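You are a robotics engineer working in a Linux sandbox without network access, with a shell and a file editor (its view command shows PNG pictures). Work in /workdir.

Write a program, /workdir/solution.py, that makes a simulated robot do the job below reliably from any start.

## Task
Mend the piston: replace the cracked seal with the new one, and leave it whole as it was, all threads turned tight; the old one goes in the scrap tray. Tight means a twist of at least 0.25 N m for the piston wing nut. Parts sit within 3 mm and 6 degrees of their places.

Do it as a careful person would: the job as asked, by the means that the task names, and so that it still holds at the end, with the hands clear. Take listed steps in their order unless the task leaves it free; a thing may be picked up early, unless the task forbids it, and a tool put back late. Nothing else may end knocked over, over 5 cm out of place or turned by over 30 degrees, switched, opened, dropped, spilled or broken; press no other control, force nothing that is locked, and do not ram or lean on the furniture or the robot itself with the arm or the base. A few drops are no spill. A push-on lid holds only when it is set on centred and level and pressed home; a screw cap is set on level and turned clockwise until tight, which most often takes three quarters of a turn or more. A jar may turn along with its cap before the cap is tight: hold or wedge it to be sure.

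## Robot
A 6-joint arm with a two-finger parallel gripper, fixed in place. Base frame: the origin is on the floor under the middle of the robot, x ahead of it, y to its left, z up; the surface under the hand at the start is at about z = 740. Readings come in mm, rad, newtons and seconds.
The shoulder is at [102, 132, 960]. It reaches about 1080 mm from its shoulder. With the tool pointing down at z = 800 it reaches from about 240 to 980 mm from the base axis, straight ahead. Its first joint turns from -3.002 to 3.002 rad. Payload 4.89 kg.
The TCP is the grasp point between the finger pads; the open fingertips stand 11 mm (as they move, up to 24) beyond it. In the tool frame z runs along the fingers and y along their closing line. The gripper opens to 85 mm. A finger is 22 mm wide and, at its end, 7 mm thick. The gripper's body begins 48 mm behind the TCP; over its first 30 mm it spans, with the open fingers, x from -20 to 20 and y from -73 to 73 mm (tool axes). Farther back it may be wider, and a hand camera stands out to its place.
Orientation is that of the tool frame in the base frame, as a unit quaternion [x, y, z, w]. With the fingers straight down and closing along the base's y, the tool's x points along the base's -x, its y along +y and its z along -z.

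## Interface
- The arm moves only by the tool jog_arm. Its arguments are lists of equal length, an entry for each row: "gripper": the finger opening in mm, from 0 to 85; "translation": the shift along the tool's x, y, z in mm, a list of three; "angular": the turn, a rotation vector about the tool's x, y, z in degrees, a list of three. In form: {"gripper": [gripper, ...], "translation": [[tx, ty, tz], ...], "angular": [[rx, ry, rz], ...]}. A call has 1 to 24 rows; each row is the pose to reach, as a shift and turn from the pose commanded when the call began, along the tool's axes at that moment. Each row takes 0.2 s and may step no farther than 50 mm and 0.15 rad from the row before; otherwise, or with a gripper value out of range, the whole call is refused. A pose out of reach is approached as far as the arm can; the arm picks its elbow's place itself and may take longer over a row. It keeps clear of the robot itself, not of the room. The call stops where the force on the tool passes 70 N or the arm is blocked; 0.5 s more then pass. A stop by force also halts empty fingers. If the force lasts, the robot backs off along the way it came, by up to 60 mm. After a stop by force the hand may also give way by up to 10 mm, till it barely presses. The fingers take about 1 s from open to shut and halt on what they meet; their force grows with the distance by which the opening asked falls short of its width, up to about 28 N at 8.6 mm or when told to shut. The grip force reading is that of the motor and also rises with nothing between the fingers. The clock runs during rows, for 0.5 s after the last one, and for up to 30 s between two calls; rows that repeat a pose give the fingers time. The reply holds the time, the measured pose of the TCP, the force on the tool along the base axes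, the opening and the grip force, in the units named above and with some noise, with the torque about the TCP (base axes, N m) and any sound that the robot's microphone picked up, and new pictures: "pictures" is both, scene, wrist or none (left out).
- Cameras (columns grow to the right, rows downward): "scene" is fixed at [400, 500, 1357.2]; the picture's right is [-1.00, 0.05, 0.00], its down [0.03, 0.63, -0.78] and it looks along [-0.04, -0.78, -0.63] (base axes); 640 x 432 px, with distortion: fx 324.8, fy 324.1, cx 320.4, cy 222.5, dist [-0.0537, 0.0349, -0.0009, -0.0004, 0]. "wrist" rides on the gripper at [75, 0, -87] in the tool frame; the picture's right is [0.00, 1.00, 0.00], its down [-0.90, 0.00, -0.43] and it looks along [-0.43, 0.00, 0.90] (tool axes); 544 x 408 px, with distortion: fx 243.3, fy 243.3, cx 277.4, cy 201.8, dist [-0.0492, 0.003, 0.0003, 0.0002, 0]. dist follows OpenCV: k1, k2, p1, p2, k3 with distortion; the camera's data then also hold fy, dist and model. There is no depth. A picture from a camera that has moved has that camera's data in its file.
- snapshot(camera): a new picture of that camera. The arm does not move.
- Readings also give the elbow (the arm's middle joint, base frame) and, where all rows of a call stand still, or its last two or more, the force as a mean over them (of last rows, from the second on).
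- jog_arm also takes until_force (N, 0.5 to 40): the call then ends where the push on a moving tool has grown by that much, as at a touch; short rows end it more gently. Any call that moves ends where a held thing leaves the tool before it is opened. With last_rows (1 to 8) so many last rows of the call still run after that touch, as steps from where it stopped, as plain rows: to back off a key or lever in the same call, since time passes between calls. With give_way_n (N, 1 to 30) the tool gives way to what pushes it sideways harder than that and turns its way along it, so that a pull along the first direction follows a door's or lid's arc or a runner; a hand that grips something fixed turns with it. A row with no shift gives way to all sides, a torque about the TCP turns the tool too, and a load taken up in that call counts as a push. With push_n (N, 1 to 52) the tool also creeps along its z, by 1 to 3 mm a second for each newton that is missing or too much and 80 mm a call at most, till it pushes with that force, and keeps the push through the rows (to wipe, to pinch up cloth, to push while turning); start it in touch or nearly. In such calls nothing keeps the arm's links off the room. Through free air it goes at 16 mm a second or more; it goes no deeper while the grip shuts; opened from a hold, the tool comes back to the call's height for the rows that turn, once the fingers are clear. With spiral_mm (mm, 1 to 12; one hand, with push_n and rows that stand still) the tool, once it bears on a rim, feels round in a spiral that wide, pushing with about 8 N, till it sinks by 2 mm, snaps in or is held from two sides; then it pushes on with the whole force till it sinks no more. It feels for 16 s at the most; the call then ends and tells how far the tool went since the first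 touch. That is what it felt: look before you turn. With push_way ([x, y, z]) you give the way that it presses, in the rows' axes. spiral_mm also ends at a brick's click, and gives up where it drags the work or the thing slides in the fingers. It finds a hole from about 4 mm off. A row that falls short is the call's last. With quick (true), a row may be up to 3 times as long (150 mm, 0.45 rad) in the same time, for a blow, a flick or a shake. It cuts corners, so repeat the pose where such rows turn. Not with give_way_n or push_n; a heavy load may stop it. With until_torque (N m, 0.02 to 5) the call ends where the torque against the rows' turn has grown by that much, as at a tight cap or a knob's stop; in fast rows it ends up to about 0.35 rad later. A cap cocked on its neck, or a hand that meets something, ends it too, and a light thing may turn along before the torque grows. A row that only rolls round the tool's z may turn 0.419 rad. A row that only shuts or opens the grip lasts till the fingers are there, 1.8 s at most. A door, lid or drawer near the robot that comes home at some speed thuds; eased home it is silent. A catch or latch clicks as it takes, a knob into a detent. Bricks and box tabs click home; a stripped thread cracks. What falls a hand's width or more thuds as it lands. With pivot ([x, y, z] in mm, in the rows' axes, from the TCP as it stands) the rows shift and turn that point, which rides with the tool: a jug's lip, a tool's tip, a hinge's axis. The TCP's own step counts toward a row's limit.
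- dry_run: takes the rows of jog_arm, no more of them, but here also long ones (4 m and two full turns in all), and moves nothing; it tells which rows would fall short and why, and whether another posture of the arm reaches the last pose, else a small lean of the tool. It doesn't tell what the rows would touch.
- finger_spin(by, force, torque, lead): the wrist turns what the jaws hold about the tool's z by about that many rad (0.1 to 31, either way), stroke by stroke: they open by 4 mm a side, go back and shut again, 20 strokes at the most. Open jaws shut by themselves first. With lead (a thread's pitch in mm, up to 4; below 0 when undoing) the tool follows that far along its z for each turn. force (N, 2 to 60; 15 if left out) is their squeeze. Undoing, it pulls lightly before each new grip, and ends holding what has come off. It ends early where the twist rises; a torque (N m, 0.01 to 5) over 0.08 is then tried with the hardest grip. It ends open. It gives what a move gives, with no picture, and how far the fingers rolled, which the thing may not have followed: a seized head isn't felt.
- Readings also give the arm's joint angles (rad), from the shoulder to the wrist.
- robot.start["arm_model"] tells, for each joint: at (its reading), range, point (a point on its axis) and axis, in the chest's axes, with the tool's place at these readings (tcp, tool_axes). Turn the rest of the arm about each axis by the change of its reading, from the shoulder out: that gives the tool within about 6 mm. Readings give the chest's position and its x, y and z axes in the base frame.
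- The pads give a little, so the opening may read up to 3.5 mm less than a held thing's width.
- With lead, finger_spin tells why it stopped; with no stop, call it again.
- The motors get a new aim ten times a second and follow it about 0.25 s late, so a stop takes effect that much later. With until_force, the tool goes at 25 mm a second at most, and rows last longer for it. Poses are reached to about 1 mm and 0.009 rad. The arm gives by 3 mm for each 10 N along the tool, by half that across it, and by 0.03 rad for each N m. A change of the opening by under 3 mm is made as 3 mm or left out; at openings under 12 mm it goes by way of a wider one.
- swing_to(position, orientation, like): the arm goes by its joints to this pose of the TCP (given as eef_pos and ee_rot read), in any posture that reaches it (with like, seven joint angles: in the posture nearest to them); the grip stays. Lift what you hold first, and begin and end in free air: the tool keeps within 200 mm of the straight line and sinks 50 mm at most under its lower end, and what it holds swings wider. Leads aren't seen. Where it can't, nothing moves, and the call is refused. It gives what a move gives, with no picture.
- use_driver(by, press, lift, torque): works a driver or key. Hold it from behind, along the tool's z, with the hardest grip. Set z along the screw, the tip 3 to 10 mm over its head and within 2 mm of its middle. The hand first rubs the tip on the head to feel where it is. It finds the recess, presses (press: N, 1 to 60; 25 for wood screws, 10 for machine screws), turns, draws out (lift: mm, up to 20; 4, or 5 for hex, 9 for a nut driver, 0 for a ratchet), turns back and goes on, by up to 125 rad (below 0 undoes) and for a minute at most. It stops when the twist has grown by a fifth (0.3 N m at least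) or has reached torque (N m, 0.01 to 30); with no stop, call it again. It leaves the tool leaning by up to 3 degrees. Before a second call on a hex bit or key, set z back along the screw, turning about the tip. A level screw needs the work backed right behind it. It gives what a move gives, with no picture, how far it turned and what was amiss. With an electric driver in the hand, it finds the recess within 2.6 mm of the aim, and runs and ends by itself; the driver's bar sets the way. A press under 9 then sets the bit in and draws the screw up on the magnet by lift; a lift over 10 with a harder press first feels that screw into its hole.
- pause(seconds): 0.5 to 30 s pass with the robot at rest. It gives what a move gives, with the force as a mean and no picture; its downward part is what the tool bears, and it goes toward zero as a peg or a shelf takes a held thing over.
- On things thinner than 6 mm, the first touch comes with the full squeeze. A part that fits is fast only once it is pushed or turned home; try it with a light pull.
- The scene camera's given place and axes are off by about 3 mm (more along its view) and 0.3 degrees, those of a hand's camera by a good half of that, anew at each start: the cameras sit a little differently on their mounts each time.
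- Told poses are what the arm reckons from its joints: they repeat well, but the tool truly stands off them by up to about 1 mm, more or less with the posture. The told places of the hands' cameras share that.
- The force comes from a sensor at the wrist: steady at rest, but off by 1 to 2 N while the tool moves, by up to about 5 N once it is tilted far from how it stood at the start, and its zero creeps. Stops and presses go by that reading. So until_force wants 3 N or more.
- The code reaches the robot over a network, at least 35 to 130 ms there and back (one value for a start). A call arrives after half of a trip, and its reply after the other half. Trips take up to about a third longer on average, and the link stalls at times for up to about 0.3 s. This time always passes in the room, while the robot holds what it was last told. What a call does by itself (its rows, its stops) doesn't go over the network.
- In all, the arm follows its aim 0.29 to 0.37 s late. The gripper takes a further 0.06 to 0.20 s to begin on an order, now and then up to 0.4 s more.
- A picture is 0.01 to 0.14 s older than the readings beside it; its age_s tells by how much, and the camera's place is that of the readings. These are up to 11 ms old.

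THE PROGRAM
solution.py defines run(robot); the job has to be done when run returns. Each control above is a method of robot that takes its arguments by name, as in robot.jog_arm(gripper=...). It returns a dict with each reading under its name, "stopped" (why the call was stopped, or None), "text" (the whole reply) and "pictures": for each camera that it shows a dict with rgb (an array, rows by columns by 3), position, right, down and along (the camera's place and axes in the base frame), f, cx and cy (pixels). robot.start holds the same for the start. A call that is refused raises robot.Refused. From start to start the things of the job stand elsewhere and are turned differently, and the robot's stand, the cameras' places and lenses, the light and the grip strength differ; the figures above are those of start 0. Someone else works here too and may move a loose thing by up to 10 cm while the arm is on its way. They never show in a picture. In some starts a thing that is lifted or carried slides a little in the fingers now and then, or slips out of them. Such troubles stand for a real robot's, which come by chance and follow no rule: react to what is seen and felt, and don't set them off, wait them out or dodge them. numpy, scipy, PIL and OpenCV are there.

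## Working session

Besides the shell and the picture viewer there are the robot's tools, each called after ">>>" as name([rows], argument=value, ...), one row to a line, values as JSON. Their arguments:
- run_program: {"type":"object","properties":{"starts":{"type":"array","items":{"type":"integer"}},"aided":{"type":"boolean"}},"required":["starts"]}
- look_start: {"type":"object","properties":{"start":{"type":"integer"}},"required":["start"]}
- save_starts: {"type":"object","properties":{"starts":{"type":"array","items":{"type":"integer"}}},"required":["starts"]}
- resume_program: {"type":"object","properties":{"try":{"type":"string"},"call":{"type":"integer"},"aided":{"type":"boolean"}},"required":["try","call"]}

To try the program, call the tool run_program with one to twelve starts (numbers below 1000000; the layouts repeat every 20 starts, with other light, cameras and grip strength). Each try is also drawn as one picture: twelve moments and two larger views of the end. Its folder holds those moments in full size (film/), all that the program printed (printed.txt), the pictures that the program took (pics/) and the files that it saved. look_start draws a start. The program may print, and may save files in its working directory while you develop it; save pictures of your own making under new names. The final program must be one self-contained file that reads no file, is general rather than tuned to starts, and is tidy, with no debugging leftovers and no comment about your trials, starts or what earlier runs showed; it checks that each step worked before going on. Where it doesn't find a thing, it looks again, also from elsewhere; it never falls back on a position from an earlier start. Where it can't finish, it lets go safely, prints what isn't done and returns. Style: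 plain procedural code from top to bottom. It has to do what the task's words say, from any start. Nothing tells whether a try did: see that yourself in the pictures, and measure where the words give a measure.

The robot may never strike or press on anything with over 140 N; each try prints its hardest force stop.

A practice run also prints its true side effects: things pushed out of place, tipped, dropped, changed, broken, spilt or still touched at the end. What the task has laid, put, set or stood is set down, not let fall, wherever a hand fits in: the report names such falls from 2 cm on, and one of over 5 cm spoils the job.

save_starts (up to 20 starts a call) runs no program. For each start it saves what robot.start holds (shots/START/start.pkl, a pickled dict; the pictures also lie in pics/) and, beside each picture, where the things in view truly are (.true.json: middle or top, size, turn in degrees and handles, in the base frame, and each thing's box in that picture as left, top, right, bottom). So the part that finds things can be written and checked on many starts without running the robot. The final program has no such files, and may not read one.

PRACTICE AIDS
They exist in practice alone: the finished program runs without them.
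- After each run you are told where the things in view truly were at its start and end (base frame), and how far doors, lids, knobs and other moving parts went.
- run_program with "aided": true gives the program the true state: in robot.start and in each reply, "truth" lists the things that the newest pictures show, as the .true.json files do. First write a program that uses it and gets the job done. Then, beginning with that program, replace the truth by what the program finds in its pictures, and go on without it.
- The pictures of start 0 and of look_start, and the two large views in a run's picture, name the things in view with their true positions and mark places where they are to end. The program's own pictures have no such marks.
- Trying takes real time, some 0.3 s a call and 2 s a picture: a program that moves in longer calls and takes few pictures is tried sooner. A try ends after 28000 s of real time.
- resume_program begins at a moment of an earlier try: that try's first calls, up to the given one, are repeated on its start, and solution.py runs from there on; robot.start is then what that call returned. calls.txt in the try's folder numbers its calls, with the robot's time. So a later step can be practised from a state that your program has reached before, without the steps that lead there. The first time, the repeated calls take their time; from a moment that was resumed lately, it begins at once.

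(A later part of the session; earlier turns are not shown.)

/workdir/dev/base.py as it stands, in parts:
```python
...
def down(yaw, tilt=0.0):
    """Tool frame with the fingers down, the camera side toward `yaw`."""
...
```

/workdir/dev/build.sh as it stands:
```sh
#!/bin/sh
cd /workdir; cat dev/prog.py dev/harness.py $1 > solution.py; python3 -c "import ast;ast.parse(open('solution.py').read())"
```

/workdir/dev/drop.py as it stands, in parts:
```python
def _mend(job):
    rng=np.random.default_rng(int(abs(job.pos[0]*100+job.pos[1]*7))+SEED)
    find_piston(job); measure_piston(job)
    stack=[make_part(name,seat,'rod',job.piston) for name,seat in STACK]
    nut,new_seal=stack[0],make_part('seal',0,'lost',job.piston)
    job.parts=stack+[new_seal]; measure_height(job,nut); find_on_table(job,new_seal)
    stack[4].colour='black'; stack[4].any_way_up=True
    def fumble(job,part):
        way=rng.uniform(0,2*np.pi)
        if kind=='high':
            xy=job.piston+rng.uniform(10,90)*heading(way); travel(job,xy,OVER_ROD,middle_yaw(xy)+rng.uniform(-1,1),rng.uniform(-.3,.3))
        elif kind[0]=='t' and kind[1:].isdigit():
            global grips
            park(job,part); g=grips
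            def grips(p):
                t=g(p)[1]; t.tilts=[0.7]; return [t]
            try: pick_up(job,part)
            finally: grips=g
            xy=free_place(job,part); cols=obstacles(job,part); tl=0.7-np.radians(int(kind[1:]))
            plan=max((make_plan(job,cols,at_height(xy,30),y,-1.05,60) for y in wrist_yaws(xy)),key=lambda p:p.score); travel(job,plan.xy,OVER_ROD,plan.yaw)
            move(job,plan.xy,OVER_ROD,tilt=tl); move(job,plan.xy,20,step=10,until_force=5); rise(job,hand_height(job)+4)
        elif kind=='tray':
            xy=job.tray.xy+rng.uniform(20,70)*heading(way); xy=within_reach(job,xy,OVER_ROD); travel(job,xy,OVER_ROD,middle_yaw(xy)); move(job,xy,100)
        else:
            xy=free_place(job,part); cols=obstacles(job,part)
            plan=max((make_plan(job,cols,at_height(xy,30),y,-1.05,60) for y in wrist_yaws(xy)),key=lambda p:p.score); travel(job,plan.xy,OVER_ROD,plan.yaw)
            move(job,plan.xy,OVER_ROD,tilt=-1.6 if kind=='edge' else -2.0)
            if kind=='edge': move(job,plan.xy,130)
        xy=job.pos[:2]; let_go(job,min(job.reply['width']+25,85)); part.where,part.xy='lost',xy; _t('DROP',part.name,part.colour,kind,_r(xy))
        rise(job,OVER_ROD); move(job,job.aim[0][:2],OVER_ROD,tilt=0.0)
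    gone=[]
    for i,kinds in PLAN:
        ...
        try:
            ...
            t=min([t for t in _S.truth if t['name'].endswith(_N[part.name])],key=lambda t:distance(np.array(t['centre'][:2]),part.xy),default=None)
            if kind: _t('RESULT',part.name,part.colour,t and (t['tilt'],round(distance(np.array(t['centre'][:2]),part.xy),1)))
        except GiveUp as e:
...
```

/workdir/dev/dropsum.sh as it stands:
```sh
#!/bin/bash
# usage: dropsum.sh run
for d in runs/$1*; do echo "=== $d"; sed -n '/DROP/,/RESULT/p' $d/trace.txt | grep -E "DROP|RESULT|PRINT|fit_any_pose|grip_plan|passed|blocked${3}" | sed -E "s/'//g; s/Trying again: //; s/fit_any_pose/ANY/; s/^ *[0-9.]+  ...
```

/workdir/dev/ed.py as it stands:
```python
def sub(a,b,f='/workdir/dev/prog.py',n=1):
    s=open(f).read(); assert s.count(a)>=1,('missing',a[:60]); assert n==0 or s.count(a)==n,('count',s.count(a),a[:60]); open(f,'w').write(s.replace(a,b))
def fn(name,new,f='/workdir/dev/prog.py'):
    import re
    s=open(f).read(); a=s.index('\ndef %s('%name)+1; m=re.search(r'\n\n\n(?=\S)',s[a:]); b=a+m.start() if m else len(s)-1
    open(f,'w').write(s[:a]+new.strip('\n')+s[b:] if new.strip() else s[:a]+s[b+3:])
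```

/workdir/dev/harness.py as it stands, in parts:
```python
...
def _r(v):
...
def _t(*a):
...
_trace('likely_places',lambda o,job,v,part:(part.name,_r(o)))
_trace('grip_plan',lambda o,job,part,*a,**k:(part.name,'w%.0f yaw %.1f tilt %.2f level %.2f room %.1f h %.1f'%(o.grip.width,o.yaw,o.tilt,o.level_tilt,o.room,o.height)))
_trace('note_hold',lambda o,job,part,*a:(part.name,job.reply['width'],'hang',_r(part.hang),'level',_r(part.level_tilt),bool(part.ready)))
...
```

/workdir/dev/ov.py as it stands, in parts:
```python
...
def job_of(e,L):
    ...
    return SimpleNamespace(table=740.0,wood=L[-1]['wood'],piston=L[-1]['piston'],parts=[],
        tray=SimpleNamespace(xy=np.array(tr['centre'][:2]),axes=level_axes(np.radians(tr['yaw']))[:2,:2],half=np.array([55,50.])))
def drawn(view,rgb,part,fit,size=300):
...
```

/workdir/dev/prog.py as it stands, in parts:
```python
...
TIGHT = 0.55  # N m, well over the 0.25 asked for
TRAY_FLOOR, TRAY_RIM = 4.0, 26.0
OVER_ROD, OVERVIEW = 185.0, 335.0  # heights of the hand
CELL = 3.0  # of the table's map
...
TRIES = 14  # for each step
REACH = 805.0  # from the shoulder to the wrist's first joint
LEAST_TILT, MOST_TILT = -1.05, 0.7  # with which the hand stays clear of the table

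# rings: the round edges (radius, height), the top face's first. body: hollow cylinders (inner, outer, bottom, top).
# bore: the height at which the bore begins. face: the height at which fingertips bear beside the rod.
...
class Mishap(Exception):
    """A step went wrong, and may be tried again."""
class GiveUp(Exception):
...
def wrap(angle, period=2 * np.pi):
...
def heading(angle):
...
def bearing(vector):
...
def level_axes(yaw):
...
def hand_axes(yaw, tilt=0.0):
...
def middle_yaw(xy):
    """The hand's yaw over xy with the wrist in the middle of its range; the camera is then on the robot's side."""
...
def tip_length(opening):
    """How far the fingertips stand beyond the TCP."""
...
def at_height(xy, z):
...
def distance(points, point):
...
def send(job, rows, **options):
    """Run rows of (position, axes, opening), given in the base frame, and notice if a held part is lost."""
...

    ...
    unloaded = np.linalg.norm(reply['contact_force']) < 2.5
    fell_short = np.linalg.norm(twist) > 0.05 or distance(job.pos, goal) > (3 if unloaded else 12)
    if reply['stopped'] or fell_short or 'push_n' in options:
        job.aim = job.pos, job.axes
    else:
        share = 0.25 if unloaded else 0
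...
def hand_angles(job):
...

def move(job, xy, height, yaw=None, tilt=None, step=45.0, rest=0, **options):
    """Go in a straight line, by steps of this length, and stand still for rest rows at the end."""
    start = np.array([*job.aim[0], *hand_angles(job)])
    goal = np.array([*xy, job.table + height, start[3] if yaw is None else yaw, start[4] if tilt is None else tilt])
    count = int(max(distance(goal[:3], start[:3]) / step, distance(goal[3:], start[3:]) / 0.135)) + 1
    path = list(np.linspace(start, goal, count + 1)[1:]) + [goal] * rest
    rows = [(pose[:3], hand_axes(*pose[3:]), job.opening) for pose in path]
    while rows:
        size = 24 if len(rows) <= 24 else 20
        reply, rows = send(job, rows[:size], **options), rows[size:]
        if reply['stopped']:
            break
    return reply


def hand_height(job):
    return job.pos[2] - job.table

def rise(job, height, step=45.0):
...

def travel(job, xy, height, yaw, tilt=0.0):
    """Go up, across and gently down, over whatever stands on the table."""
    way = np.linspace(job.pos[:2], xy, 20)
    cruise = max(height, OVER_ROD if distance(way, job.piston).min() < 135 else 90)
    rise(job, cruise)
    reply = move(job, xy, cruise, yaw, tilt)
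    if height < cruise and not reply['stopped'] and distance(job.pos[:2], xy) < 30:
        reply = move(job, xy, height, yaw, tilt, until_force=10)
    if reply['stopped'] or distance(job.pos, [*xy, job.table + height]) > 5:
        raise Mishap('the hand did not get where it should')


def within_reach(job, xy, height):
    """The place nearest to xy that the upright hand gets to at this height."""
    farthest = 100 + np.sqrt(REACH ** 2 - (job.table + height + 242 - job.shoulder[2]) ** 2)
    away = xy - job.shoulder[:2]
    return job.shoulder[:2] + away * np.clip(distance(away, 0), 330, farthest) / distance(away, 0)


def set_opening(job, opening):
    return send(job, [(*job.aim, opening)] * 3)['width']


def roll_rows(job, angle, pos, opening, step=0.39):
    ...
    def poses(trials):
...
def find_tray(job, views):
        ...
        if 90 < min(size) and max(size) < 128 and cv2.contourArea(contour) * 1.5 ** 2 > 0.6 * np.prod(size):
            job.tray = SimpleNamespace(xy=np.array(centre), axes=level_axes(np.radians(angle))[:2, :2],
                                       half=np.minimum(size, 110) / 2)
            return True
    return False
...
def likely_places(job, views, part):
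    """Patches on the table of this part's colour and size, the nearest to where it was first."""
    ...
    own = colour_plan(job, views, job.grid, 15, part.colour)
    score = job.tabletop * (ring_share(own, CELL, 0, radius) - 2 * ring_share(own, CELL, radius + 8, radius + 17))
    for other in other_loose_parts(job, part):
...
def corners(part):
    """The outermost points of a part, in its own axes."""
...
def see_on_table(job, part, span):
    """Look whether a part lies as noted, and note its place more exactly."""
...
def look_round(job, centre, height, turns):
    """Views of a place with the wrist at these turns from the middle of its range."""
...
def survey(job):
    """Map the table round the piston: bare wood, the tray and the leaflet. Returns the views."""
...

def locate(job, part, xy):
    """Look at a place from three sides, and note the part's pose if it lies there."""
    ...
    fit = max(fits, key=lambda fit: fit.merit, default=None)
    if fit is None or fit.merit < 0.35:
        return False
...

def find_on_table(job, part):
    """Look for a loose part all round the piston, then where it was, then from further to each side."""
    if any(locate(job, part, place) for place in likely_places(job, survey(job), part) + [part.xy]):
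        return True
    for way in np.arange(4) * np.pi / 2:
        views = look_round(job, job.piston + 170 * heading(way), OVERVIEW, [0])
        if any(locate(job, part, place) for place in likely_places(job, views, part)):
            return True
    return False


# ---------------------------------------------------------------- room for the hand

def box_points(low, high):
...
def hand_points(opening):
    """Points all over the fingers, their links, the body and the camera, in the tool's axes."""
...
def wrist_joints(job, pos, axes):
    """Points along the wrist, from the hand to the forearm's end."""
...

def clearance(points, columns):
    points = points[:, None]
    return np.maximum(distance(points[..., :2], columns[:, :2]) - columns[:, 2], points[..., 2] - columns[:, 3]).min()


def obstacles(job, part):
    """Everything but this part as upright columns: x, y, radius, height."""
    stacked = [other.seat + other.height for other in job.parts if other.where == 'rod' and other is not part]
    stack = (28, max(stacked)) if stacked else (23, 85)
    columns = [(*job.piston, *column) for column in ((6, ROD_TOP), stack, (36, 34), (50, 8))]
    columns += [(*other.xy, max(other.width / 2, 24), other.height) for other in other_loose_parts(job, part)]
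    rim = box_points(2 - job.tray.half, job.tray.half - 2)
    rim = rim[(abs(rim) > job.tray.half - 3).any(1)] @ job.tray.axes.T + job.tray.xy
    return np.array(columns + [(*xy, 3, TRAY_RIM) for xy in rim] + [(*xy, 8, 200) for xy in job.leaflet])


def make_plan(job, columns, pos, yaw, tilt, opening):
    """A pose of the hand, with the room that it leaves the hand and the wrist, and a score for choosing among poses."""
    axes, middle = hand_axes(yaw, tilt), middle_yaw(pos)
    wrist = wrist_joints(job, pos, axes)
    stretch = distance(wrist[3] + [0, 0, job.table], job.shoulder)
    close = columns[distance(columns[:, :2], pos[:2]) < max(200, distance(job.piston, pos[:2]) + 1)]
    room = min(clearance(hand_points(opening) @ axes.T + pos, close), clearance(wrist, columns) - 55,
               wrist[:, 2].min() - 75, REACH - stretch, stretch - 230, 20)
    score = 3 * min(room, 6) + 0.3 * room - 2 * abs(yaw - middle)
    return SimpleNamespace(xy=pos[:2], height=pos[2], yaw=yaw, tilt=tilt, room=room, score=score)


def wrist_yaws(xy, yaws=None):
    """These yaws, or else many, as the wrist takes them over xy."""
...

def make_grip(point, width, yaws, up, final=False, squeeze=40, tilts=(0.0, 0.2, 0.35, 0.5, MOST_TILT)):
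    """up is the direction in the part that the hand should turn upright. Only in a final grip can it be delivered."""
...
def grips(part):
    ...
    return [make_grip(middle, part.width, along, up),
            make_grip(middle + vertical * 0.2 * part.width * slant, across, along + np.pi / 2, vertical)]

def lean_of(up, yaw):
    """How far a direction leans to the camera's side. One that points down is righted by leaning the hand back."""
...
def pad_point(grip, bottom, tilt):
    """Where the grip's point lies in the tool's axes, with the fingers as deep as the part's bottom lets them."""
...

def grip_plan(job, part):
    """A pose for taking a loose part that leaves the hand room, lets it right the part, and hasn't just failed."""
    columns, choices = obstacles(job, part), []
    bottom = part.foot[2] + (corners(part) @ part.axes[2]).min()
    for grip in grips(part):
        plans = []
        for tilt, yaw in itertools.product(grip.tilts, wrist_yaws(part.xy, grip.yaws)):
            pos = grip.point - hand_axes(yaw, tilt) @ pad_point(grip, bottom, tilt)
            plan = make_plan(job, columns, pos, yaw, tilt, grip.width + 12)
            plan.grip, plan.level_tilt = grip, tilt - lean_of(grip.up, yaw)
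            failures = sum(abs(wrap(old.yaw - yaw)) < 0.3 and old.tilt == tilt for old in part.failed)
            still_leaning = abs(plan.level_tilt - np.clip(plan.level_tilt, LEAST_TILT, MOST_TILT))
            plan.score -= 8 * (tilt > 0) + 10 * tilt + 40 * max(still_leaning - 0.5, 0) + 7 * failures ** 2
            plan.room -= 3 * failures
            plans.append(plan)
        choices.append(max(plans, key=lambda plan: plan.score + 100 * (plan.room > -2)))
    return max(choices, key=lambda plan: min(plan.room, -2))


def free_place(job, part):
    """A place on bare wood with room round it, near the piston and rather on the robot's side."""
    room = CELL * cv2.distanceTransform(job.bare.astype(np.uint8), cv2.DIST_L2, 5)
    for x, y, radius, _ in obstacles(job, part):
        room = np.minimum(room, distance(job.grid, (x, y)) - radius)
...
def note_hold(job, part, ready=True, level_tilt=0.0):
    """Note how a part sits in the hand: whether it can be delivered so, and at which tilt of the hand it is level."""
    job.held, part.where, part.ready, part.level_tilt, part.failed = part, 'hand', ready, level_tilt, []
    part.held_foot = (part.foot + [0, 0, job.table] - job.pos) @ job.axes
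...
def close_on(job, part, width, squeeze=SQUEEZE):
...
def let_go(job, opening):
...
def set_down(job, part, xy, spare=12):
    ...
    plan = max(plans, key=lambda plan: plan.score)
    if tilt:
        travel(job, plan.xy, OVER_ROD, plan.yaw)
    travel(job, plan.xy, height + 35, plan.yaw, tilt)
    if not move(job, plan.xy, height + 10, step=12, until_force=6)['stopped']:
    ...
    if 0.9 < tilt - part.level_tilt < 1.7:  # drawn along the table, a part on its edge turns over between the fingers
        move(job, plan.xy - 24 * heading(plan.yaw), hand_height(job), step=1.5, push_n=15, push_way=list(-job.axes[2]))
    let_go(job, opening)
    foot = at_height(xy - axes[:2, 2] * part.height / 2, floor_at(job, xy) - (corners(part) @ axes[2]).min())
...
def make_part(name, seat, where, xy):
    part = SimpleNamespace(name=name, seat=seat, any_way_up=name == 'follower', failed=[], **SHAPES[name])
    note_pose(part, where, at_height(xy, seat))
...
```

```bash
cd /workdir; dev/dropsum.sh 023 120 | grep -vE "level 0.0 True|level 0.00 room| lean [0-9] ERR" | sed 's/np.float64//; s/ q 0.[0-9]*//; s/ERR (\[[^]]*\],/true/'
```

```text
=== runs/023_start10
p13 DROP wing nut brass high [678.9, -110.8]
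p19 ANY wing nut [770.7, -181.0] m 0.59 lean 91 true 90)
p19   plan w24 yaw 2.5 tilt 0.00 level -1.59 room -1.8 h 29.9
p19 PRINT the fingers met something on their way to the wing nut.
p25 ANY wing nut [770.7, -181.0] m 0.64 lean 92 true 90)
p25   plan w24 yaw 5.5 tilt 0.00 level 1.60 room -1.6 h 30.1
p25 PRINT the fingers met something on their way to the wing nut.
p31 ANY wing nut [770.7, -181.0] m 0.63 lean 91 true 90)
p31 PRINT the fingers met something on their way to the wing nut.
p37 ANY wing nut [770.7, -181.0] m 0.66 lean 91 true 90)
p37 PRINT the fingers met something on their way to the wing nut.
p43 ANY wing nut [770.7, -181.0] m 0.64 lean 90 true 90)
p43 PRINT the fingers met something on their way to the wing nut.
p49 ANY wing nut [770.7, -181.0] m 0.64 lean 92 true 90)
p49 PRINT the fingers met something on their way to the wing nut.
p55 ANY wing nut [770.7, -181.0] m 0.62 lean 92 true 90)
p55   plan w24 yaw 4.1 tilt 0.20 level 0.20 room -1.9 h 30.8
p55 PRINT the fingers met something on their way to the wing nut.
p61 ANY wing nut [770.7, -181.0] m 0.64 lean 91 true 90)
p61   plan w24 yaw 4.1 tilt 0.35 level 0.35 room -1.5 h 31.4
p61 PRINT the fingers met something on their way to the wing nut.
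p61 RESULT GIVEUP wing nut the wing nut could not be handled
p61 DROP follower brass high [708.2, -119.5]
p67 ANY follower [722.7, -136.0] m 0.66 lean 93 true 90)
p67 ANY follower [770.7, -181.0] m 0.38 lean 101 true 90)
p67   plan w42 yaw 5.6 tilt 0.00 level 1.51 room -0.3 h 37.1
p67 PRINT the fingers met something on their way to the follower.
p73 ANY follower [719.7, -136.0] m 0.73 lean 92 true 90)
p73 ANY follower [770.7, -181.0] m 0.51 lean 68 true 90)
p73   plan w42 yaw 5.6 tilt 0.20 level 1.73 room -0.2 h 36.8
p73 PRINT the fingers met something on their way to the follower.
p79 ANY follower [719.7, -136.0] m 0.74 lean 91 true 90)
p79 ANY follower [767.7, -181.0] m 0.36 lean 50 true 90)
p79   plan w42 yaw 5.6 tilt 0.35 level 1.90 room -0.3 h 36.2
p79 PRINT the fingers met something on their way to the follower.
p85 ANY follower [722.7, -136.0] m 0.72 lean 93 true 90)
p85 ANY follower [767.7, -181.0] m 0.38 lean 49 true 90)
p85   plan w12 yaw 0.9 tilt 0.50 level 0.50 room -1.7 h 45.7
p89 ANY follower [554.7, -148.0] m 0.58 lean 79 true 90)
p89   plan w42 yaw 1.0 tilt 0.00 level -1.38 room 15.3 h 33.3
p96 RESULT follower brass (0, (0.9))
p96 DROP seal tan high [611.4, -168.0]
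p105 RESULT seal tan (0, (0.6))
p105 DROP spacer steel edge [720.0, -13.1]
p111   plan w46 yaw 0.6 tilt 0.20 level 0.20 room -1.1 h 24.4
p111 PRINT the fingers met something on their way to the spacer.
p117   plan w46 yaw 0.2 tilt 0.20 level 0.20 room -0.3 h 24.4
p117 PRINT the fingers met something on their way to the spacer.
p123   plan w46 yaw 0.2 tilt 0.35 level 0.35 room -0.8 h 25.2
p123 PRINT the fingers met something on their way to the spacer.
p130 PRINT the spacer is no longer where it was.
p137 PRINT the fingers met something on their way to the spacer.
p144 PRINT the fingers met something on their way to the spacer.
p151 PRINT the fingers met something on their way to the spacer.
p158 PRINT the fingers met something on their way to the spacer.
p158 RESULT GIVEUP spacer the spacer could not be handled
p158 DROP seal black high [669.3, -105.7]
p167   plan w56 yaw 3.5 tilt 0.00 level 0.04 room 15.9 h 43.3
p170 RESULT seal black (0, (1.0))
p171 DROP seal tan tray [748.9, -141.5]
p178 PRINT the fingers met something on their way to the seal.
p185 PRINT the fingers met something on their way to the seal.
p195 RESULT GIVEUP seal there is no clear place for the seal
=== runs/023_start14
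p13 DROP wing nut brass high [676.0, -224.0]
p19 ANY wing nut [577.0, -195.7] m 0.56 lean 124 true 130)
p19   plan w48 yaw 2.8 tilt 0.70 level -1.46 room 20.0 h 24.5
p26 RESULT wing nut brass (0, (1.5))
p26 DROP follower brass high [788.6, -265.9]
p32 ANY follower [784.0, -261.7] m 0.76 lean 10 true 0)
p35 RESULT follower brass (0, (0.8))
p35 DROP seal tan high [761.9, -306.2]
p41 ANY seal [790.0, -261.7] m 0.54 lean 180 true 180)
p41   plan w56 yaw 1.0 tilt 0.70 level -2.44 room 1.2 h 23.4
p48 RESULT seal tan (0, (1.0))
p48 DROP spacer steel edge [600.8, -154.0]
p57 RESULT spacer steel (0, (0.9))
p57 DROP seal black high [726.8, -263.6]
p63 ANY seal [865.0, -360.7] m 0.51 lean 38 true 37)
p63   plan w56 yaw 3.0 tilt 0.20 level 0.86 room 3.7 h 31.9
p70 RESULT seal black (0, (0.8))
p71 DROP spacer steel tray [742.7, -379.5]
p77 ANY spacer [781.0, -381.7] m 0.66 lean 91 true 90)
p77   plan w46 yaw -0.2 tilt 0.00 level -1.59 room -0.9 h 38.4
p78 PRINT Stopping: row 1 steps farther than a row can; nothing moved. Not done: scrap the cracked seal, fit the new sea
=== runs/023_start18
p13 DROP wing nut brass high [774.2, -88.1]
p19   plan w24 yaw 2.4 tilt 0.35 level 0.35 room 7.3 h 27.4
p24 PRINT the wing nut is no longer where it was.
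p33 RESULT wing nut brass (0, (1.9))
p33 DROP follower brass edge [711.5, 11.0]
p42 RESULT follower brass None
p42 DROP seal tan high [644.2, -72.0]
p48 ANY seal [663.2, -54.9] m 0.58 lean 145 ERR None
p48   plan w56 yaw 2.3 tilt 0.70 level -3.06 room 2.8 h 28.3
p52 ANY seal [708.2, -0.9] m 0.61 lean 180 ERR None
p52   plan w56 yaw 2.5 tilt 0.70 level -2.44 room 10.0 h 23.4
p59 RESULT seal tan None
p59 DROP spacer steel edge [794.8, -45.8]
p65 ANY spacer [705.2, -72.9] m 0.36 lean 117 ERR None
p65   plan w46 yaw 4.0 tilt 0.00 level -2.03 room -11.8 h 41.1
p65 PRINT the hand did not get where it should.
p65 PRINT the hand did not get where it should.
p65 PRINT the hand did not get where it should.
p65   plan w46 yaw 4.0 tilt 0.00 level -2.03 room -14.8 h 41.1
p65 PRINT the hand did not get where it should.
p65   plan w46 yaw 4.0 tilt 0.50 level -1.53 room -16.1 h 39.7
p65 PRINT the hand did not get where it should.
p65   plan w46 yaw 4.0 tilt 0.35 level -1.68 room -15.1 h 40.4
p65 PRINT the hand did not get where it should.
p65   plan w46 yaw 4.0 tilt 0.20 level -1.83 room -13.8 h 40.9
p65 PRINT the hand did not get where it should.
p65   plan w46 yaw 4.0 tilt 0.70 level -1.33 room -15.9 h 38.5
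p65 PRINT the hand did not get where it should.
p65 RESULT GIVEUP spacer the spacer could not be handled
p65 DROP seal black flip [793.9, -46.4]
p71 ANY seal [777.2, 113.0] m 0.52 lean 179 ERR None
p71   plan w56 yaw 3.0 tilt 0.00 level -0.02 room 20.0 h 20.9
p74 RESULT seal black None
p75 DROP seal tan tray [639.7, -240.1]
p81 ANY seal [576.2, -279.9] m 0.59 lean 179 ERR None
p81   plan w56 yaw 2.6 tilt 0.70 level -2.46 room 20.0 h 23.4
p88 RESULT seal tan None
p89 DROP wing nut brass edge [794.4, -153.1]
p95 ANY wing nut [780.2, -243.9] m 0.66 lean 89 ERR None
p95   plan w24 yaw 5.3 tilt 0.00 level -1.56 room -1.8 h 25.4
p95 PRINT the fingers met something on their way to the wing nut.
p101 ANY wing nut [783.2, -246.9] m 0.72 lean 90 ERR None
p101   plan w24 yaw 2.1 tilt 0.00 level 1.56 room -1.6 h 25.5
p101 PRINT the fingers met something on their way to the wing nut.
p107 ANY wing nut [783.2, -246.9] m 0.72 lean 90 ERR None
p107 PRINT the fingers met something on their way to the wing nut.
p113 ANY wing nut [780.2, -246.9] m 0.71 lean 89 ERR None
p113 PRINT the fingers met something on their way to the wing nut.
p119 ANY wing nut [780.2, -243.9] m 0.71 lean 90 ERR None
p119   plan w24 yaw 0.6 tilt 0.20 level 0.20 room -1.9 h 26.8
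p119 PRINT the fingers met something on their way to the wing nut.
p125 ANY wing nut [783.2, -246.9] m 0.72 lean 90 ERR None
p125 PRINT the fingers met something on their way to the wing nut.
p131 ANY wing nut [783.2, -246.9] m 0.72 lean 91 ERR None
p131 PRINT the fingers met something on their way to the wing nut.
p137 ANY wing nut [780.2, -243.9] m 0.71 lean 91 ERR None
p137   plan w24 yaw 3.7 tilt 0.20 level 0.20 room -1.9 h 26.8
p137 PRINT the fingers met something on their way to the wing nut.
p137 RESULT GIVEUP wing nut the wing nut could not be handled
=== runs/023_start3
p13 DROP wing nut brass high [597.4, -155.8]
p19 ANY wing nut [675.6, -89.6] m 0.5 lean 119 true 130)
p19   plan w48 yaw 0.8 tilt 0.50 level -1.57 room 20.0 h 25.1
p26 RESULT wing nut brass (0, (0.5))
p26 DROP follower brass edge [552.9, -300.2]
p35 RESULT follower brass (0, (1.0))
p35 DROP seal tan high [564.7, -148.5]
p41 ANY seal [582.6, -116.6] m 0.63 lean 173 true 173)
p41   plan w56 yaw 3.1 tilt 0.70 level -2.53 room 4.5 h 23.4
p48 RESULT seal tan (0, (0.6))
p48 DROP spacer steel edge [465.4, -300.0]
p54   plan w46 yaw 0.1 tilt 0.70 level 0.70 room 4.4 h 24.8
p61 RESULT spacer steel (0, (0.6))
p61 DROP seal black flip [574.1, -17.6]
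p67 ANY seal [819.6, -56.6] m 0.41 lean 170 true 180)
p67   plan w56 yaw 2.8 tilt 0.35 level 0.52 room 2.9 h 23.5
p71 ANY seal [573.6, -17.6] m 0.47 lean 178 true 180)
p71   plan w56 yaw 3.0 tilt 0.00 level -0.03 room 17.5 h 20.9
p74 RESULT seal black None
p75 DROP spacer steel tray [735.9, -269.1]
p81 ANY spacer [684.6, -191.6] m 0.73 lean 86 ERR None
p81   plan w46 yaw 0.3 tilt 0.00 level 1.50 room -1.7 h 38.9
p81 PRINT the fingers met something on their way to the spacer.
p87 ANY spacer [684.6, -191.6] m 0.8 lean 86 ERR None
p87   plan w46 yaw 3.4 tilt 0.00 level -1.50 room -1.8 h 38.9
p87 PRINT the fingers met something on their way to the spacer.
p93 ANY spacer [684.6, -191.6] m 0.8 lean 86 ERR None
p93   plan w46 yaw 0.3 tilt 0.20 level 1.70 room -0.8 h 38.7
p93 PRINT the fingers met something on their way to the spacer.
p99 ANY spacer [684.6, -191.6] m 0.79 lean 87 ERR None
p99   plan w46 yaw 0.2 tilt 0.35 level 1.87 room -1.2 h 38.1
p99 PRINT the fingers met something on their way to the spacer.
p105 ANY spacer [684.6, -191.6] m 0.79 lean 88 ERR None
p109 ANY spacer [468.6, -299.6] m 0.54 lean 92 ERR None
p109   plan w46 yaw 3.9 tilt 0.00 level -1.60 room 20.0 h 34.5
p116 RESULT spacer steel None
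p117 DROP seal tan tray [720.0, -186.6]
p123 ANY seal [702.6, -245.6] m 0.52 lean 180 ERR None
p123   plan w56 yaw 4.7 tilt 0.70 level -2.44 room 1.0 h 27.4
p130 RESULT seal tan None
p131 DROP wing nut brass tray [699.3, -259.9]
p138 PRINT the fingers met something on their way to the wing nut.
p145 PRINT the fingers met something on their way to the wing nut.
p152 PRINT the fingers met something on their way to the wing nut.
p158   plan w24 yaw -0.4 tilt 0.20 level 0.20 room -0.9 h 30.8
p158 PRINT the fingers met something on their way to the wing nut.
p164   plan w24 yaw -0.4 tilt 0.35 level 0.35 room -1.1 h 31.4
p167 RESULT GIVEUP wing nut there is no clear place for the wing nut
```

```bash
cd /workdir; tail -12 runs/023_start14/trace.txt | cut -c1-230; python3 - <<'E'
import cv2,numpy as np
n=[('023_start10',19),('023_start18',60),('023_start18',61),('023_start18',64),('023_start3',167),('023_start10',111)]
ims=[cv2.putText(cv2.resize(cv2.imread(f'runs/{r}/d{i:03d}.png'),(480,360)),f'{r} {i}',(5,20),0,.6,(0,255,255),2) for r,i in n]
cv2.imwrite('a.png',np.vstack([np.hstack(ims[:3]),np.hstack(ims[3:])]))
E
```

```text
 790.9 c394 p74 likely_places spacer [[781.05, -390.79], [706.05, -222.79], [682.05, -138.79], [604.05, -156.79], [970.05, -96.79]]
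 799.8 c400 p77 likely_places spacer [[781.05, -381.79], [700.05, -279.79], [700.05, -213.79], [508.05, -483.79], [601.05, -156.79]]
 799.8 c400 p77 fit_any_pose spacer [781.05, -381.79] q 0.48 m 0.66 lean 91 ERR ([-0.75, 1.35, 0.43], 90)
 799.8 c400 p77 grip_plan spacer w46 yaw -0.2 tilt 0.00 level -1.59 room -0.9 h 38.4
 803.7 c401 p77 set_opening 58 58.1 [0.9, 0.5, 0.2]
 814.9 c405 p77    jog pick_up [776.5, -381.9, 783.2] [0.4, 0.1, -0.3] -0.01 58.1 stopped in row 6: the force on the tool changed by as much a []
 821.1 c406 p77 set_opening 6 48.3 [-0.2, 1.5, 3.5]
 821.1 c406 p77 note_hold spacer 48.3 hang 15.92 level -1.59 False
 843.6 c415 p78    jog set_down<park [774.1, -148.1, 772.8] [-0.9, -2.2, 2.0] -0.01 43.8 stopped in row 6: the force on the tool changed by as much a []
 845.4 c416 p78 set_opening 57.94 57.7 [-0.9, -1.7, 1.3]
 849.2 c420 p78 PRINT Stopping: row 1 steps farther than a row can; nothing moved. Not done: scrap the cracked seal, fit the new seal, put the other parts back, tighten the wing nut.
 850.8 c421 p78 set_opening 69.7 69.6 [-0.7, -0.8, 1.2]
```

View /workdir/a.png

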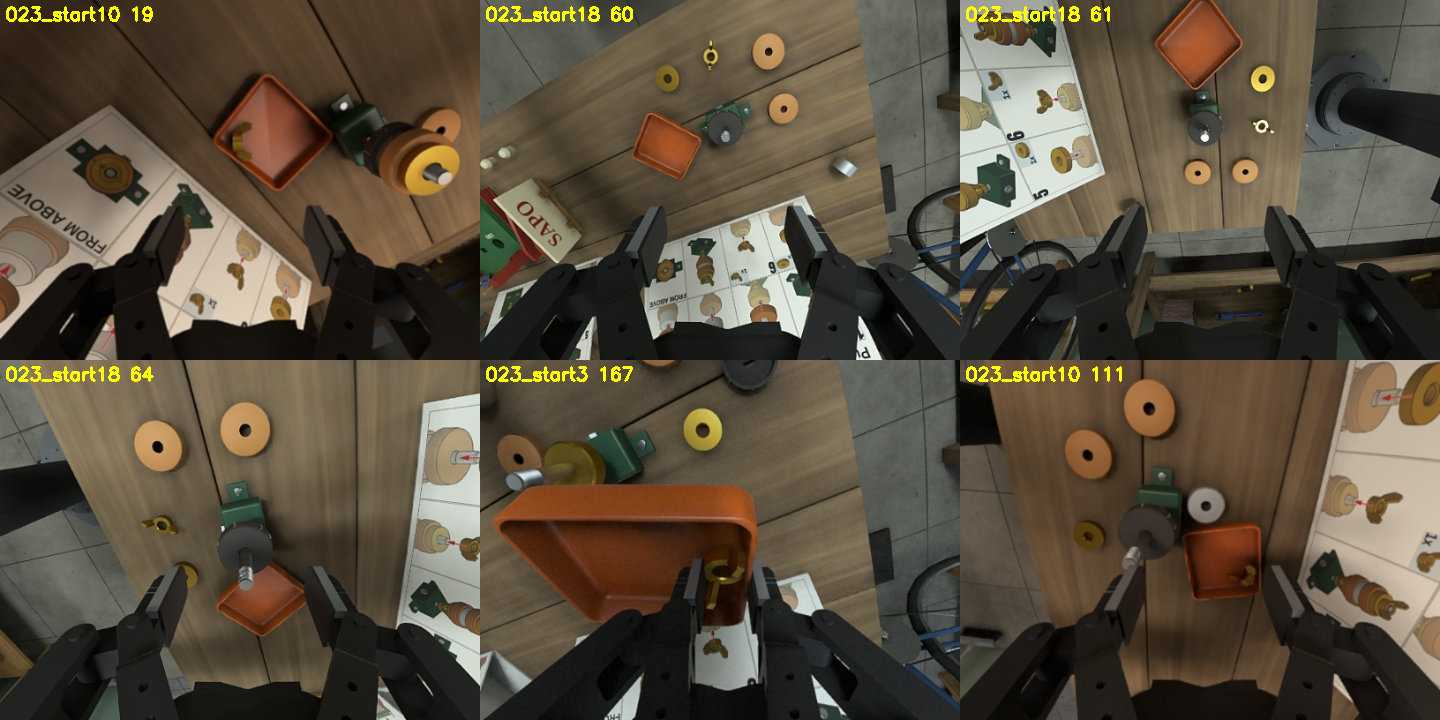

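```bash
cd /workdir; cat > /tmp/e7.py <<'E'
import sys; sys.path.insert(0,'dev')
from ed import *
sub("""    fell_short = np.linalg.norm(twist) > 0.05 or distance(job.pos, goal) > (3 if unloaded else 12)
    if reply['stopped'] or fell_short or 'push_n' in options:
""","""    fell_short = np.linalg.norm(twist) > 0.05 or distance(job.pos, goal) > (3 if unloaded else 12)
    job.arrived = not (reply['stopped'] or fell_short)
    if not job.arrived or 'push_n' in options:
""")
fn('move','''
def move(job, xy, height, yaw=None, tilt=None, step=45.0, rest=0, **options):
    """Go in a straight line, by steps of this length, and stand still for rest rows at the end."""
    start = np.array([*job.aim[0], *hand_angles(job)])
    goal = np.array([*xy, job.table + height, start[3] if yaw is None else yaw, start[4] if tilt is None else tilt])
    askew = Rotation.from_matrix(hand_axes(*start[3:]).T @ job.aim[1]).as_rotvec()
    turn = distance(goal[3:], start[3:]) + distance(askew, 0)
    count, rows = int(max(distance(goal[:3], start[:3]) / step, turn / 0.14)) + 1, []
    for left in list(np.linspace(1, 0, count + 1)[1:]) + [0] * rest:
        pose = goal + left * (start - goal)
        rows.append((pose[:3], hand_axes(*pose[3:]) @ Rotation.from_rotvec(left * askew).as_matrix(), job.opening))
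    while True:
        size = 24 if len(rows) <= 24 else 20
        reply, rows = send(job, rows[:size], **options), rows[size:]
        if not (rows and job.arrived):
            return reply
''')
fn('travel','''
def travel(job, xy, height, yaw, tilt=0.0):
    """Go up, across with the hand upright, and gently down, over whatever stands on the table."""
    leaning = abs(hand_angles(job)[1]) > 0.1
    by_piston = distance(np.linspace(job.pos[:2], xy, 20), job.piston).min() < 135
    cruise = max(height, OVER_ROD if by_piston or leaning or tilt else 90)
    rise(job, cruise)
    if leaning:
        move(job, job.aim[0][:2], hand_height(job), tilt=0.0)
    reply = move(job, xy, cruise, yaw, 0.0)
    if not reply['stopped'] and distance(job.pos[:2], xy) < 30:
        if tilt:
            reply = move(job, xy, cruise, yaw, tilt)
        if height < cruise and not reply['stopped']:
            reply = move(job, xy, height, yaw, tilt, until_force=10)
    if reply['stopped'] or distance(job.pos, [*xy, job.table + height]) > 5:
        raise Mishap('the hand did not get where it should')


def drag(job, shift, force):
    """Move the hand along the table while it presses down."""
    move(job, job.pos[:2] + shift, hand_height(job), step=1.5, push_n=force, push_way=list(-job.aim[1][2]))
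''')
sub("""    if tilt:
        travel(job, plan.xy, OVER_ROD, plan.yaw)
    travel(job, plan.xy, height + 35""","""    travel(job, plan.xy, height + 35""")
sub("        move(job, plan.xy - 24 * heading(plan.yaw), hand_height(job), step=1.5, push_n=15, push_way=list(-job.axes[2]))\n","        drag(job, -24 * heading(plan.yaw), 15)\n")
sub("""            job.tray = SimpleNamespace(xy=np.array(centre), axes=level_axes(np.radians(angle))[:2, :2],
                                       half=np.minimum(size, 110) / 2)
""","""            yaw = np.radians(angle + 90 * (size[0] < size[1]))
            job.tray = SimpleNamespace(xy=np.array(centre), axes=level_axes(yaw)[:2, :2])
""")
sub("TRAY_FLOOR, TRAY_RIM = 4.0, 26.0\n","TRAY_HALF, TRAY_WALL, TRAY_FLOOR, TRAY_RIM = (55.0, 50.0), 3.5, 4.0, 26.0\n")
fn('in_tray','''
def outside_tray(job, xy):
    """How far places lie outside the tray; under 0 within it."""
    return (abs((xy - job.tray.xy) @ job.tray.axes) - TRAY_HALF).max(-1)


def in_tray(job, xy):
    return outside_tray(job, xy) < -8
''')
fn('clearance','''
def clearance(points, columns):
    points = points[:, None]
    return np.maximum(distance(points[..., :2], columns[:, :2]) - columns[:, 2], points[..., 2] - columns[:, 3]).min()


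def tray_clearance(job, points, xy):
    """How well points keep above the tray's rim, or on the same side of its wall as xy."""
    outside = outside_tray(job, points[:, :2])
    return np.maximum(outside if outside_tray(job, xy) > 0 else -outside - TRAY_WALL, points[:, 2] - TRAY_RIM).min()
''')
sub('''    """Everything but this part as upright columns: x, y, radius, height."""''','''    """Everything but this part and the tray, as upright columns: x, y, radius, height."""''')
sub("""    rim = box_points(2 - job.tray.half, job.tray.half - 2)
    rim = rim[(abs(rim) > job.tray.half - 3).any(1)] @ job.tray.axes.T + job.tray.xy
    return np.array(columns + [(*xy, 3, TRAY_RIM) for xy in rim] + [(*xy, 8, 200) for xy in job.leaflet])
""","""    return np.array(columns + [(*xy, 8, 200) for xy in job.leaflet])
""")
fn('make_plan','''
def make_plan(job, columns, pos, yaw, tilt, opening):
    """A pose of the hand, with the room that it leaves the hand and the wrist, and a score for choosing among poses."""
    axes = hand_axes(yaw, tilt)
    points, wrist = hand_points(opening) @ axes.T + pos, wrist_joints(job, pos, axes)
    stretch = distance(wrist[3] + [0, 0, job.table], job.shoulder)
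    close = columns[distance(columns[:, :2], pos[:2]) < max(200, distance(job.piston, pos[:2]) + 1)]
    room = min(clearance(points, close), tray_clearance(job, points, pos[:2] + 15 * axes[:2, 2]),
               clearance(wrist, columns) - 55, wrist[:, 2].min() - 75, REACH - stretch, stretch - 230, 20)
    score = 3 * min(room, 8) + 0.3 * room - 2 * abs(yaw - middle_yaw(pos))
    return SimpleNamespace(xy=pos[:2], height=pos[2], yaw=yaw, tilt=tilt, room=room, score=score)
''')
sub("middle + vertical * 0.2 * part.width * slant","middle + vertical * 0.3 * part.width * slant")
sub("squeeze=40, tilts=(0.0, 0.2, 0.35, 0.5, MOST_TILT))","squeeze=40, tilts=TILTS)")
sub("LEAST_TILT, MOST_TILT = -1.05, 0.7  # with which the hand stays clear of the table\n","LEAST_TILT, MOST_TILT = -1.05, 0.7  # with which the hand stays clear of the table\nTILTS = (0.0, 0.2, 0.35, 0.5, MOST_TILT)\n")
fn('grip_plan','''
def grip_plan(job, part):
    """A pose for taking a loose part that leaves the hand room and hasn't just failed, or None."""
    columns, bottom = obstacles(job, part), part.foot[2] + (corners(part) @ part.axes[2]).min()
    for grip in grips(part):
        plans = []
        for tilt, yaw in itertools.product(grip.tilts, wrist_yaws(part.xy, grip.yaws)):
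            pos = grip.point - hand_axes(yaw, tilt) @ pad_point(grip, bottom, tilt)
            plan = make_plan(job, columns, pos, yaw, tilt, grip.width + 6)
            plan.grip, plan.level_tilt = grip, tilt - lean_of(grip.up, yaw)
            failures = sum(abs(wrap(old.yaw - yaw)) < 0.3 and old.tilt == tilt for old in part.failed)
            still_leaning = abs(plan.level_tilt - np.clip(plan.level_tilt, LEAST_TILT, MOST_TILT))
            plan.score -= 8 * (tilt > 0) + 10 * tilt + 40 * max(still_leaning - 0.5, 0) + 7 * failures ** 2
            if plan.room > 5 * failures - min(part.nudges, 3):
                plans.append(plan)
        if plans:
            return max(plans, key=lambda plan: plan.score)
    return None
''')
sub("""    room = CELL * cv2.distanceTransform(job.bare.astype(np.uint8), cv2.DIST_L2, 5)
""","""    room = np.minimum(CELL * cv2.distanceTransform(job.bare.astype(np.uint8), cv2.DIST_L2, 5), outside_tray(job, job.grid))
""")
fn('pick_up','''
def nudge(job, part):
    """Draw a part out of a spot where no grip fits, under the shut fingertips."""
    columns, top = obstacles(job, part), part.foot[2] + (corners(part) @ part.axes[2]).max()
    plans = [make_plan(job, columns, at_height(part.xy, top - 4) - hand_axes(yaw, tilt)[:, 2] * tip_length(0), yaw, tilt, 0)
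             for tilt in TILTS for yaw in wrist_yaws(part.xy)]
    plan = max(plans, key=lambda plan: plan.score - 20 * plan.tilt)

    def room_along(way):
        path = [at_height(part.xy + length * heading(way), 0)[None] for length in (8, 16, 30)]
        return sum(min(clearance(point, columns), tray_clearance(job, point, part.xy)) for point in path)

    part.where, part.nudges = 'lost', part.nudges + 1
    set_opening(job, 0)
    travel(job, plan.xy, plan.height + 22, plan.yaw, plan.tilt)
    if move(job, plan.xy, plan.height - 14, step=1.5, until_force=3)['stopped']:
        drag(job, 26 * heading(max(np.arange(24) * np.pi / 12, key=room_along)), 4)
    raise Mishap(f'the {part.name} lay in too tight a spot')


def pick_up(job, part):
    plan, seen_at = grip_plan(job, part) or nudge(job, part), part.xy
    grip, part.where = plan.grip, 'lost'
    ready = grip.final and not plan.tilt and abs(plan.level_tilt) < 0.1 and grip.up[2] > 0.98
    part.failed.append(plan)
    set_opening(job, grip.width + np.clip(plan.room + 5, 6, 12))
    travel(job, plan.xy, plan.height + 45, plan.yaw, plan.tilt)
    if ready and not see_on_table(job, part, 4.5):
        raise Mishap(f'the {part.name} is no longer where it was')
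    move(job, plan.xy + part.xy - seen_at, plan.height, step=8, until_force=6)
    if hand_height(job) > plan.height + 5:
        part.where = 'lost'
        raise Mishap(f'the fingers met something on their way to the {part.name}')
    close_on(job, part, grip.width, grip.squeeze)
    note_hold(job, part, ready, 0.0 if ready else plan.level_tilt)
    rise(job, plan.height + 32, step=15)
''')
sub("job.held, part.where, part.ready, part.level_tilt, part.failed = part, 'hand', ready, level_tilt, []","job.held, part.where, part.ready, part.level_tilt = part, 'hand', ready, level_tilt\n    part.failed, part.nudges = [], 0")
sub("any_way_up=name == 'follower', failed=[], ","any_way_up=name == 'follower', failed=[], nudges=0, ")
sub("def locate(job, part, xy):","def locate(job, part, xy, least=0.36):")
sub("fit.merit < 0.35","fit.merit < least")
fn('find_on_table','''
def find_on_table(job, part):
    """Look for a loose part all round the piston and where it was, at first only for a clear match; then further off."""
    for least in (0.44, 0.36):
        if any(locate(job, part, place, least) for place in likely_places(job, survey(job), part) + [part.xy]):
            return True
    for way in np.arange(4) * np.pi / 2:
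        views = look_round(job, job.piston + 170 * heading(way), OVERVIEW, [0])
        if any(locate(job, part, place) for place in likely_places(job, views, part)):
            return True
    return False
''')
sub("    score = job.tabletop * (ring_share","    score = job.tabletop * (distance(job.grid, job.piston) > 28) * (ring_share")
H='/workdir/dev/harness.py'
sub("(part.name,'w%.0f yaw","(part.name,o and 'w%.0f yaw",H)
sub("axes=level_axes(np.radians(tr['yaw']))[:2,:2],half=np.array([55,50.]))","axes=level_axes(np.radians(tr['yaw']))[:2,:2])",'/workdir/dev/ov.py')
D='/workdir/dev/drop.py'
sub("        elif kind=='tray':","""        elif kind=='corner':
            xy=job.tray.xy+job.tray.axes@(rng.choice([-1,1],2)*(np.array(TRAY_HALF)-5-np.array([1,rng.uniform(1,1.5)])[rng.permutation(2)]*max(part.width/2,20)))
            travel(job,xy,OVER_ROD,middle_yaw(xy)); move(job,xy,part.hang+30,step=10,until_force=5)
        elif kind=='stand':
            xy=job.piston+(48+max(part.width/2-14,0))*heading(rng.choice([0,np.pi])+rng.uniform(-.5,.5)); y=middle_yaw(xy); y+=np.clip(wrap(bearing(xy-job.piston)-y),-2.8,2.8)
            travel(job,xy,OVER_ROD,y); move(job,xy,part.hang+20,step=10,until_force=5)
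        elif kind=='tray':""",D)
sub("let_go(job,min(job.reply['width']+25,85))","let_go(job,min(job.reply['width']+(10 if kind in('corner','stand') else 25),85))",D)
sub("if kind: _t('RESULT',part.name,part.colour,","if kind: _t('RESULT',part.name,part.colour,'tray',_r(job.tray.xy),",D)
E
python3 /tmp/e7.py
cat > dev/dropcfg.py <<'E'

SEED=1; TRIES=8; PLAN=[(0,'corner'),(1,'corner stand'),(2,'corner'),(3,'corner stand'),(0,'tray'),(3,'tray')]
E
dev/build.sh "dev/dropcfg.py dev/drop.py"
```

```text
(no output)
```

>>> run_program(starts=[10,13], aided=true)

```text
start 10: the program ran to its end; ended at 1072 s after 479 calls; force stops 0; side effects: none; picture: runs/024_start10/film.png
truly, at the start (base frame, mm): seal middle [565.0, -41.0, 747.0], turned 113.0 degrees; piston spacer middle [650.0, -100.0, 841.0], turned -90.0 degrees; seal middle [650.0, -100.0, 850.0], turned -90.0 degrees; brass follower middle [650.0, -100.0, 862.0], turned -90.0 degrees; piston wing nut middle [650.0, -100.0, 878.0], turned -90.0 degrees; cracked seal middle [650.0, -100.0, 822.0], turned -90.0 degrees; scrap top [737.0, -166.0, 744.0], turned -78.0 degrees; scrap tray middle [737.0, -166.0, 753.0], turned -78.0 degrees
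truly, at the end (base frame, mm): seal middle [565.0, -41.0, 747.0], turned 113.0 degrees; piston spacer middle [723.0, -17.0, 752.0], turned -66.0 degrees; seal middle [639.0, 11.0, 747.0], turned 1.0 degrees; brass follower middle [546.0, -133.0, 745.0], turned -161.0 degrees; piston wing nut middle [603.0, -199.0, 751.0], turned 113.0 degrees; cracked seal middle [650.0, -100.0, 822.0], turned -90.0 degrees; scrap top [739.0, -166.0, 744.0], turned -78.0 degrees; pump piston leaflet middle [948.0, -100.0, 873.0], turned -86.0 degrees; scrap tray middle [739.0, -166.0, 753.0], turned -78.0 degrees
calls 479 pics 98 t 1071.7

start 13: the program ran to its end; ended at 1384 s after 679 calls; force stops 0; side effects: none; picture: runs/024_start13/film.png
truly, at the start (base frame, mm): seal middle [661.0, -102.0, 747.0], turned -119.0 degrees; piston spacer middle [700.0, -200.0, 841.0], turned -90.0 degrees; seal middle [700.0, -200.0, 850.0], turned -90.0 degrees; brass follower middle [700.0, -200.0, 862.0], turned -90.0 degrees; piston wing nut middle [700.0, -200.0, 878.0], turned -90.0 degrees; cracked seal middle [700.0, -200.0, 822.0], turned -90.0 degrees; scrap top [743.0, -369.0, 744.0], turned -62.0 degrees
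truly, at the end (base frame, mm): seal middle [661.0, -102.0, 747.0], turned -119.0 degrees; piston spacer middle [631.0, -289.0, 752.0], turned -6.0 degrees; seal middle [583.0, -140.0, 747.0], turned -119.0 degrees; brass follower middle [748.0, -101.0, 745.0], turned -74.0 degrees; piston wing nut middle [581.0, -227.0, 751.0], turned 143.0 degrees; cracked seal middle [700.0, -200.0, 822.0], turned -90.0 degrees; scrap top [742.0, -364.0, 744.0], turned -64.0 degrees; scrap tray middle [742.0, -364.0, 753.0], turned -64.0 degrees; pump piston leaflet middle [979.0, -226.0, 873.0], turned -91.0 degrees; lettered back board middle [725.0, -642.0, 794.0], turned 0.0 degrees; post knob middle [570.0, -645.0, 753.0], turned -90.0 degrees
calls 679 pics 137 t 1384.4
```

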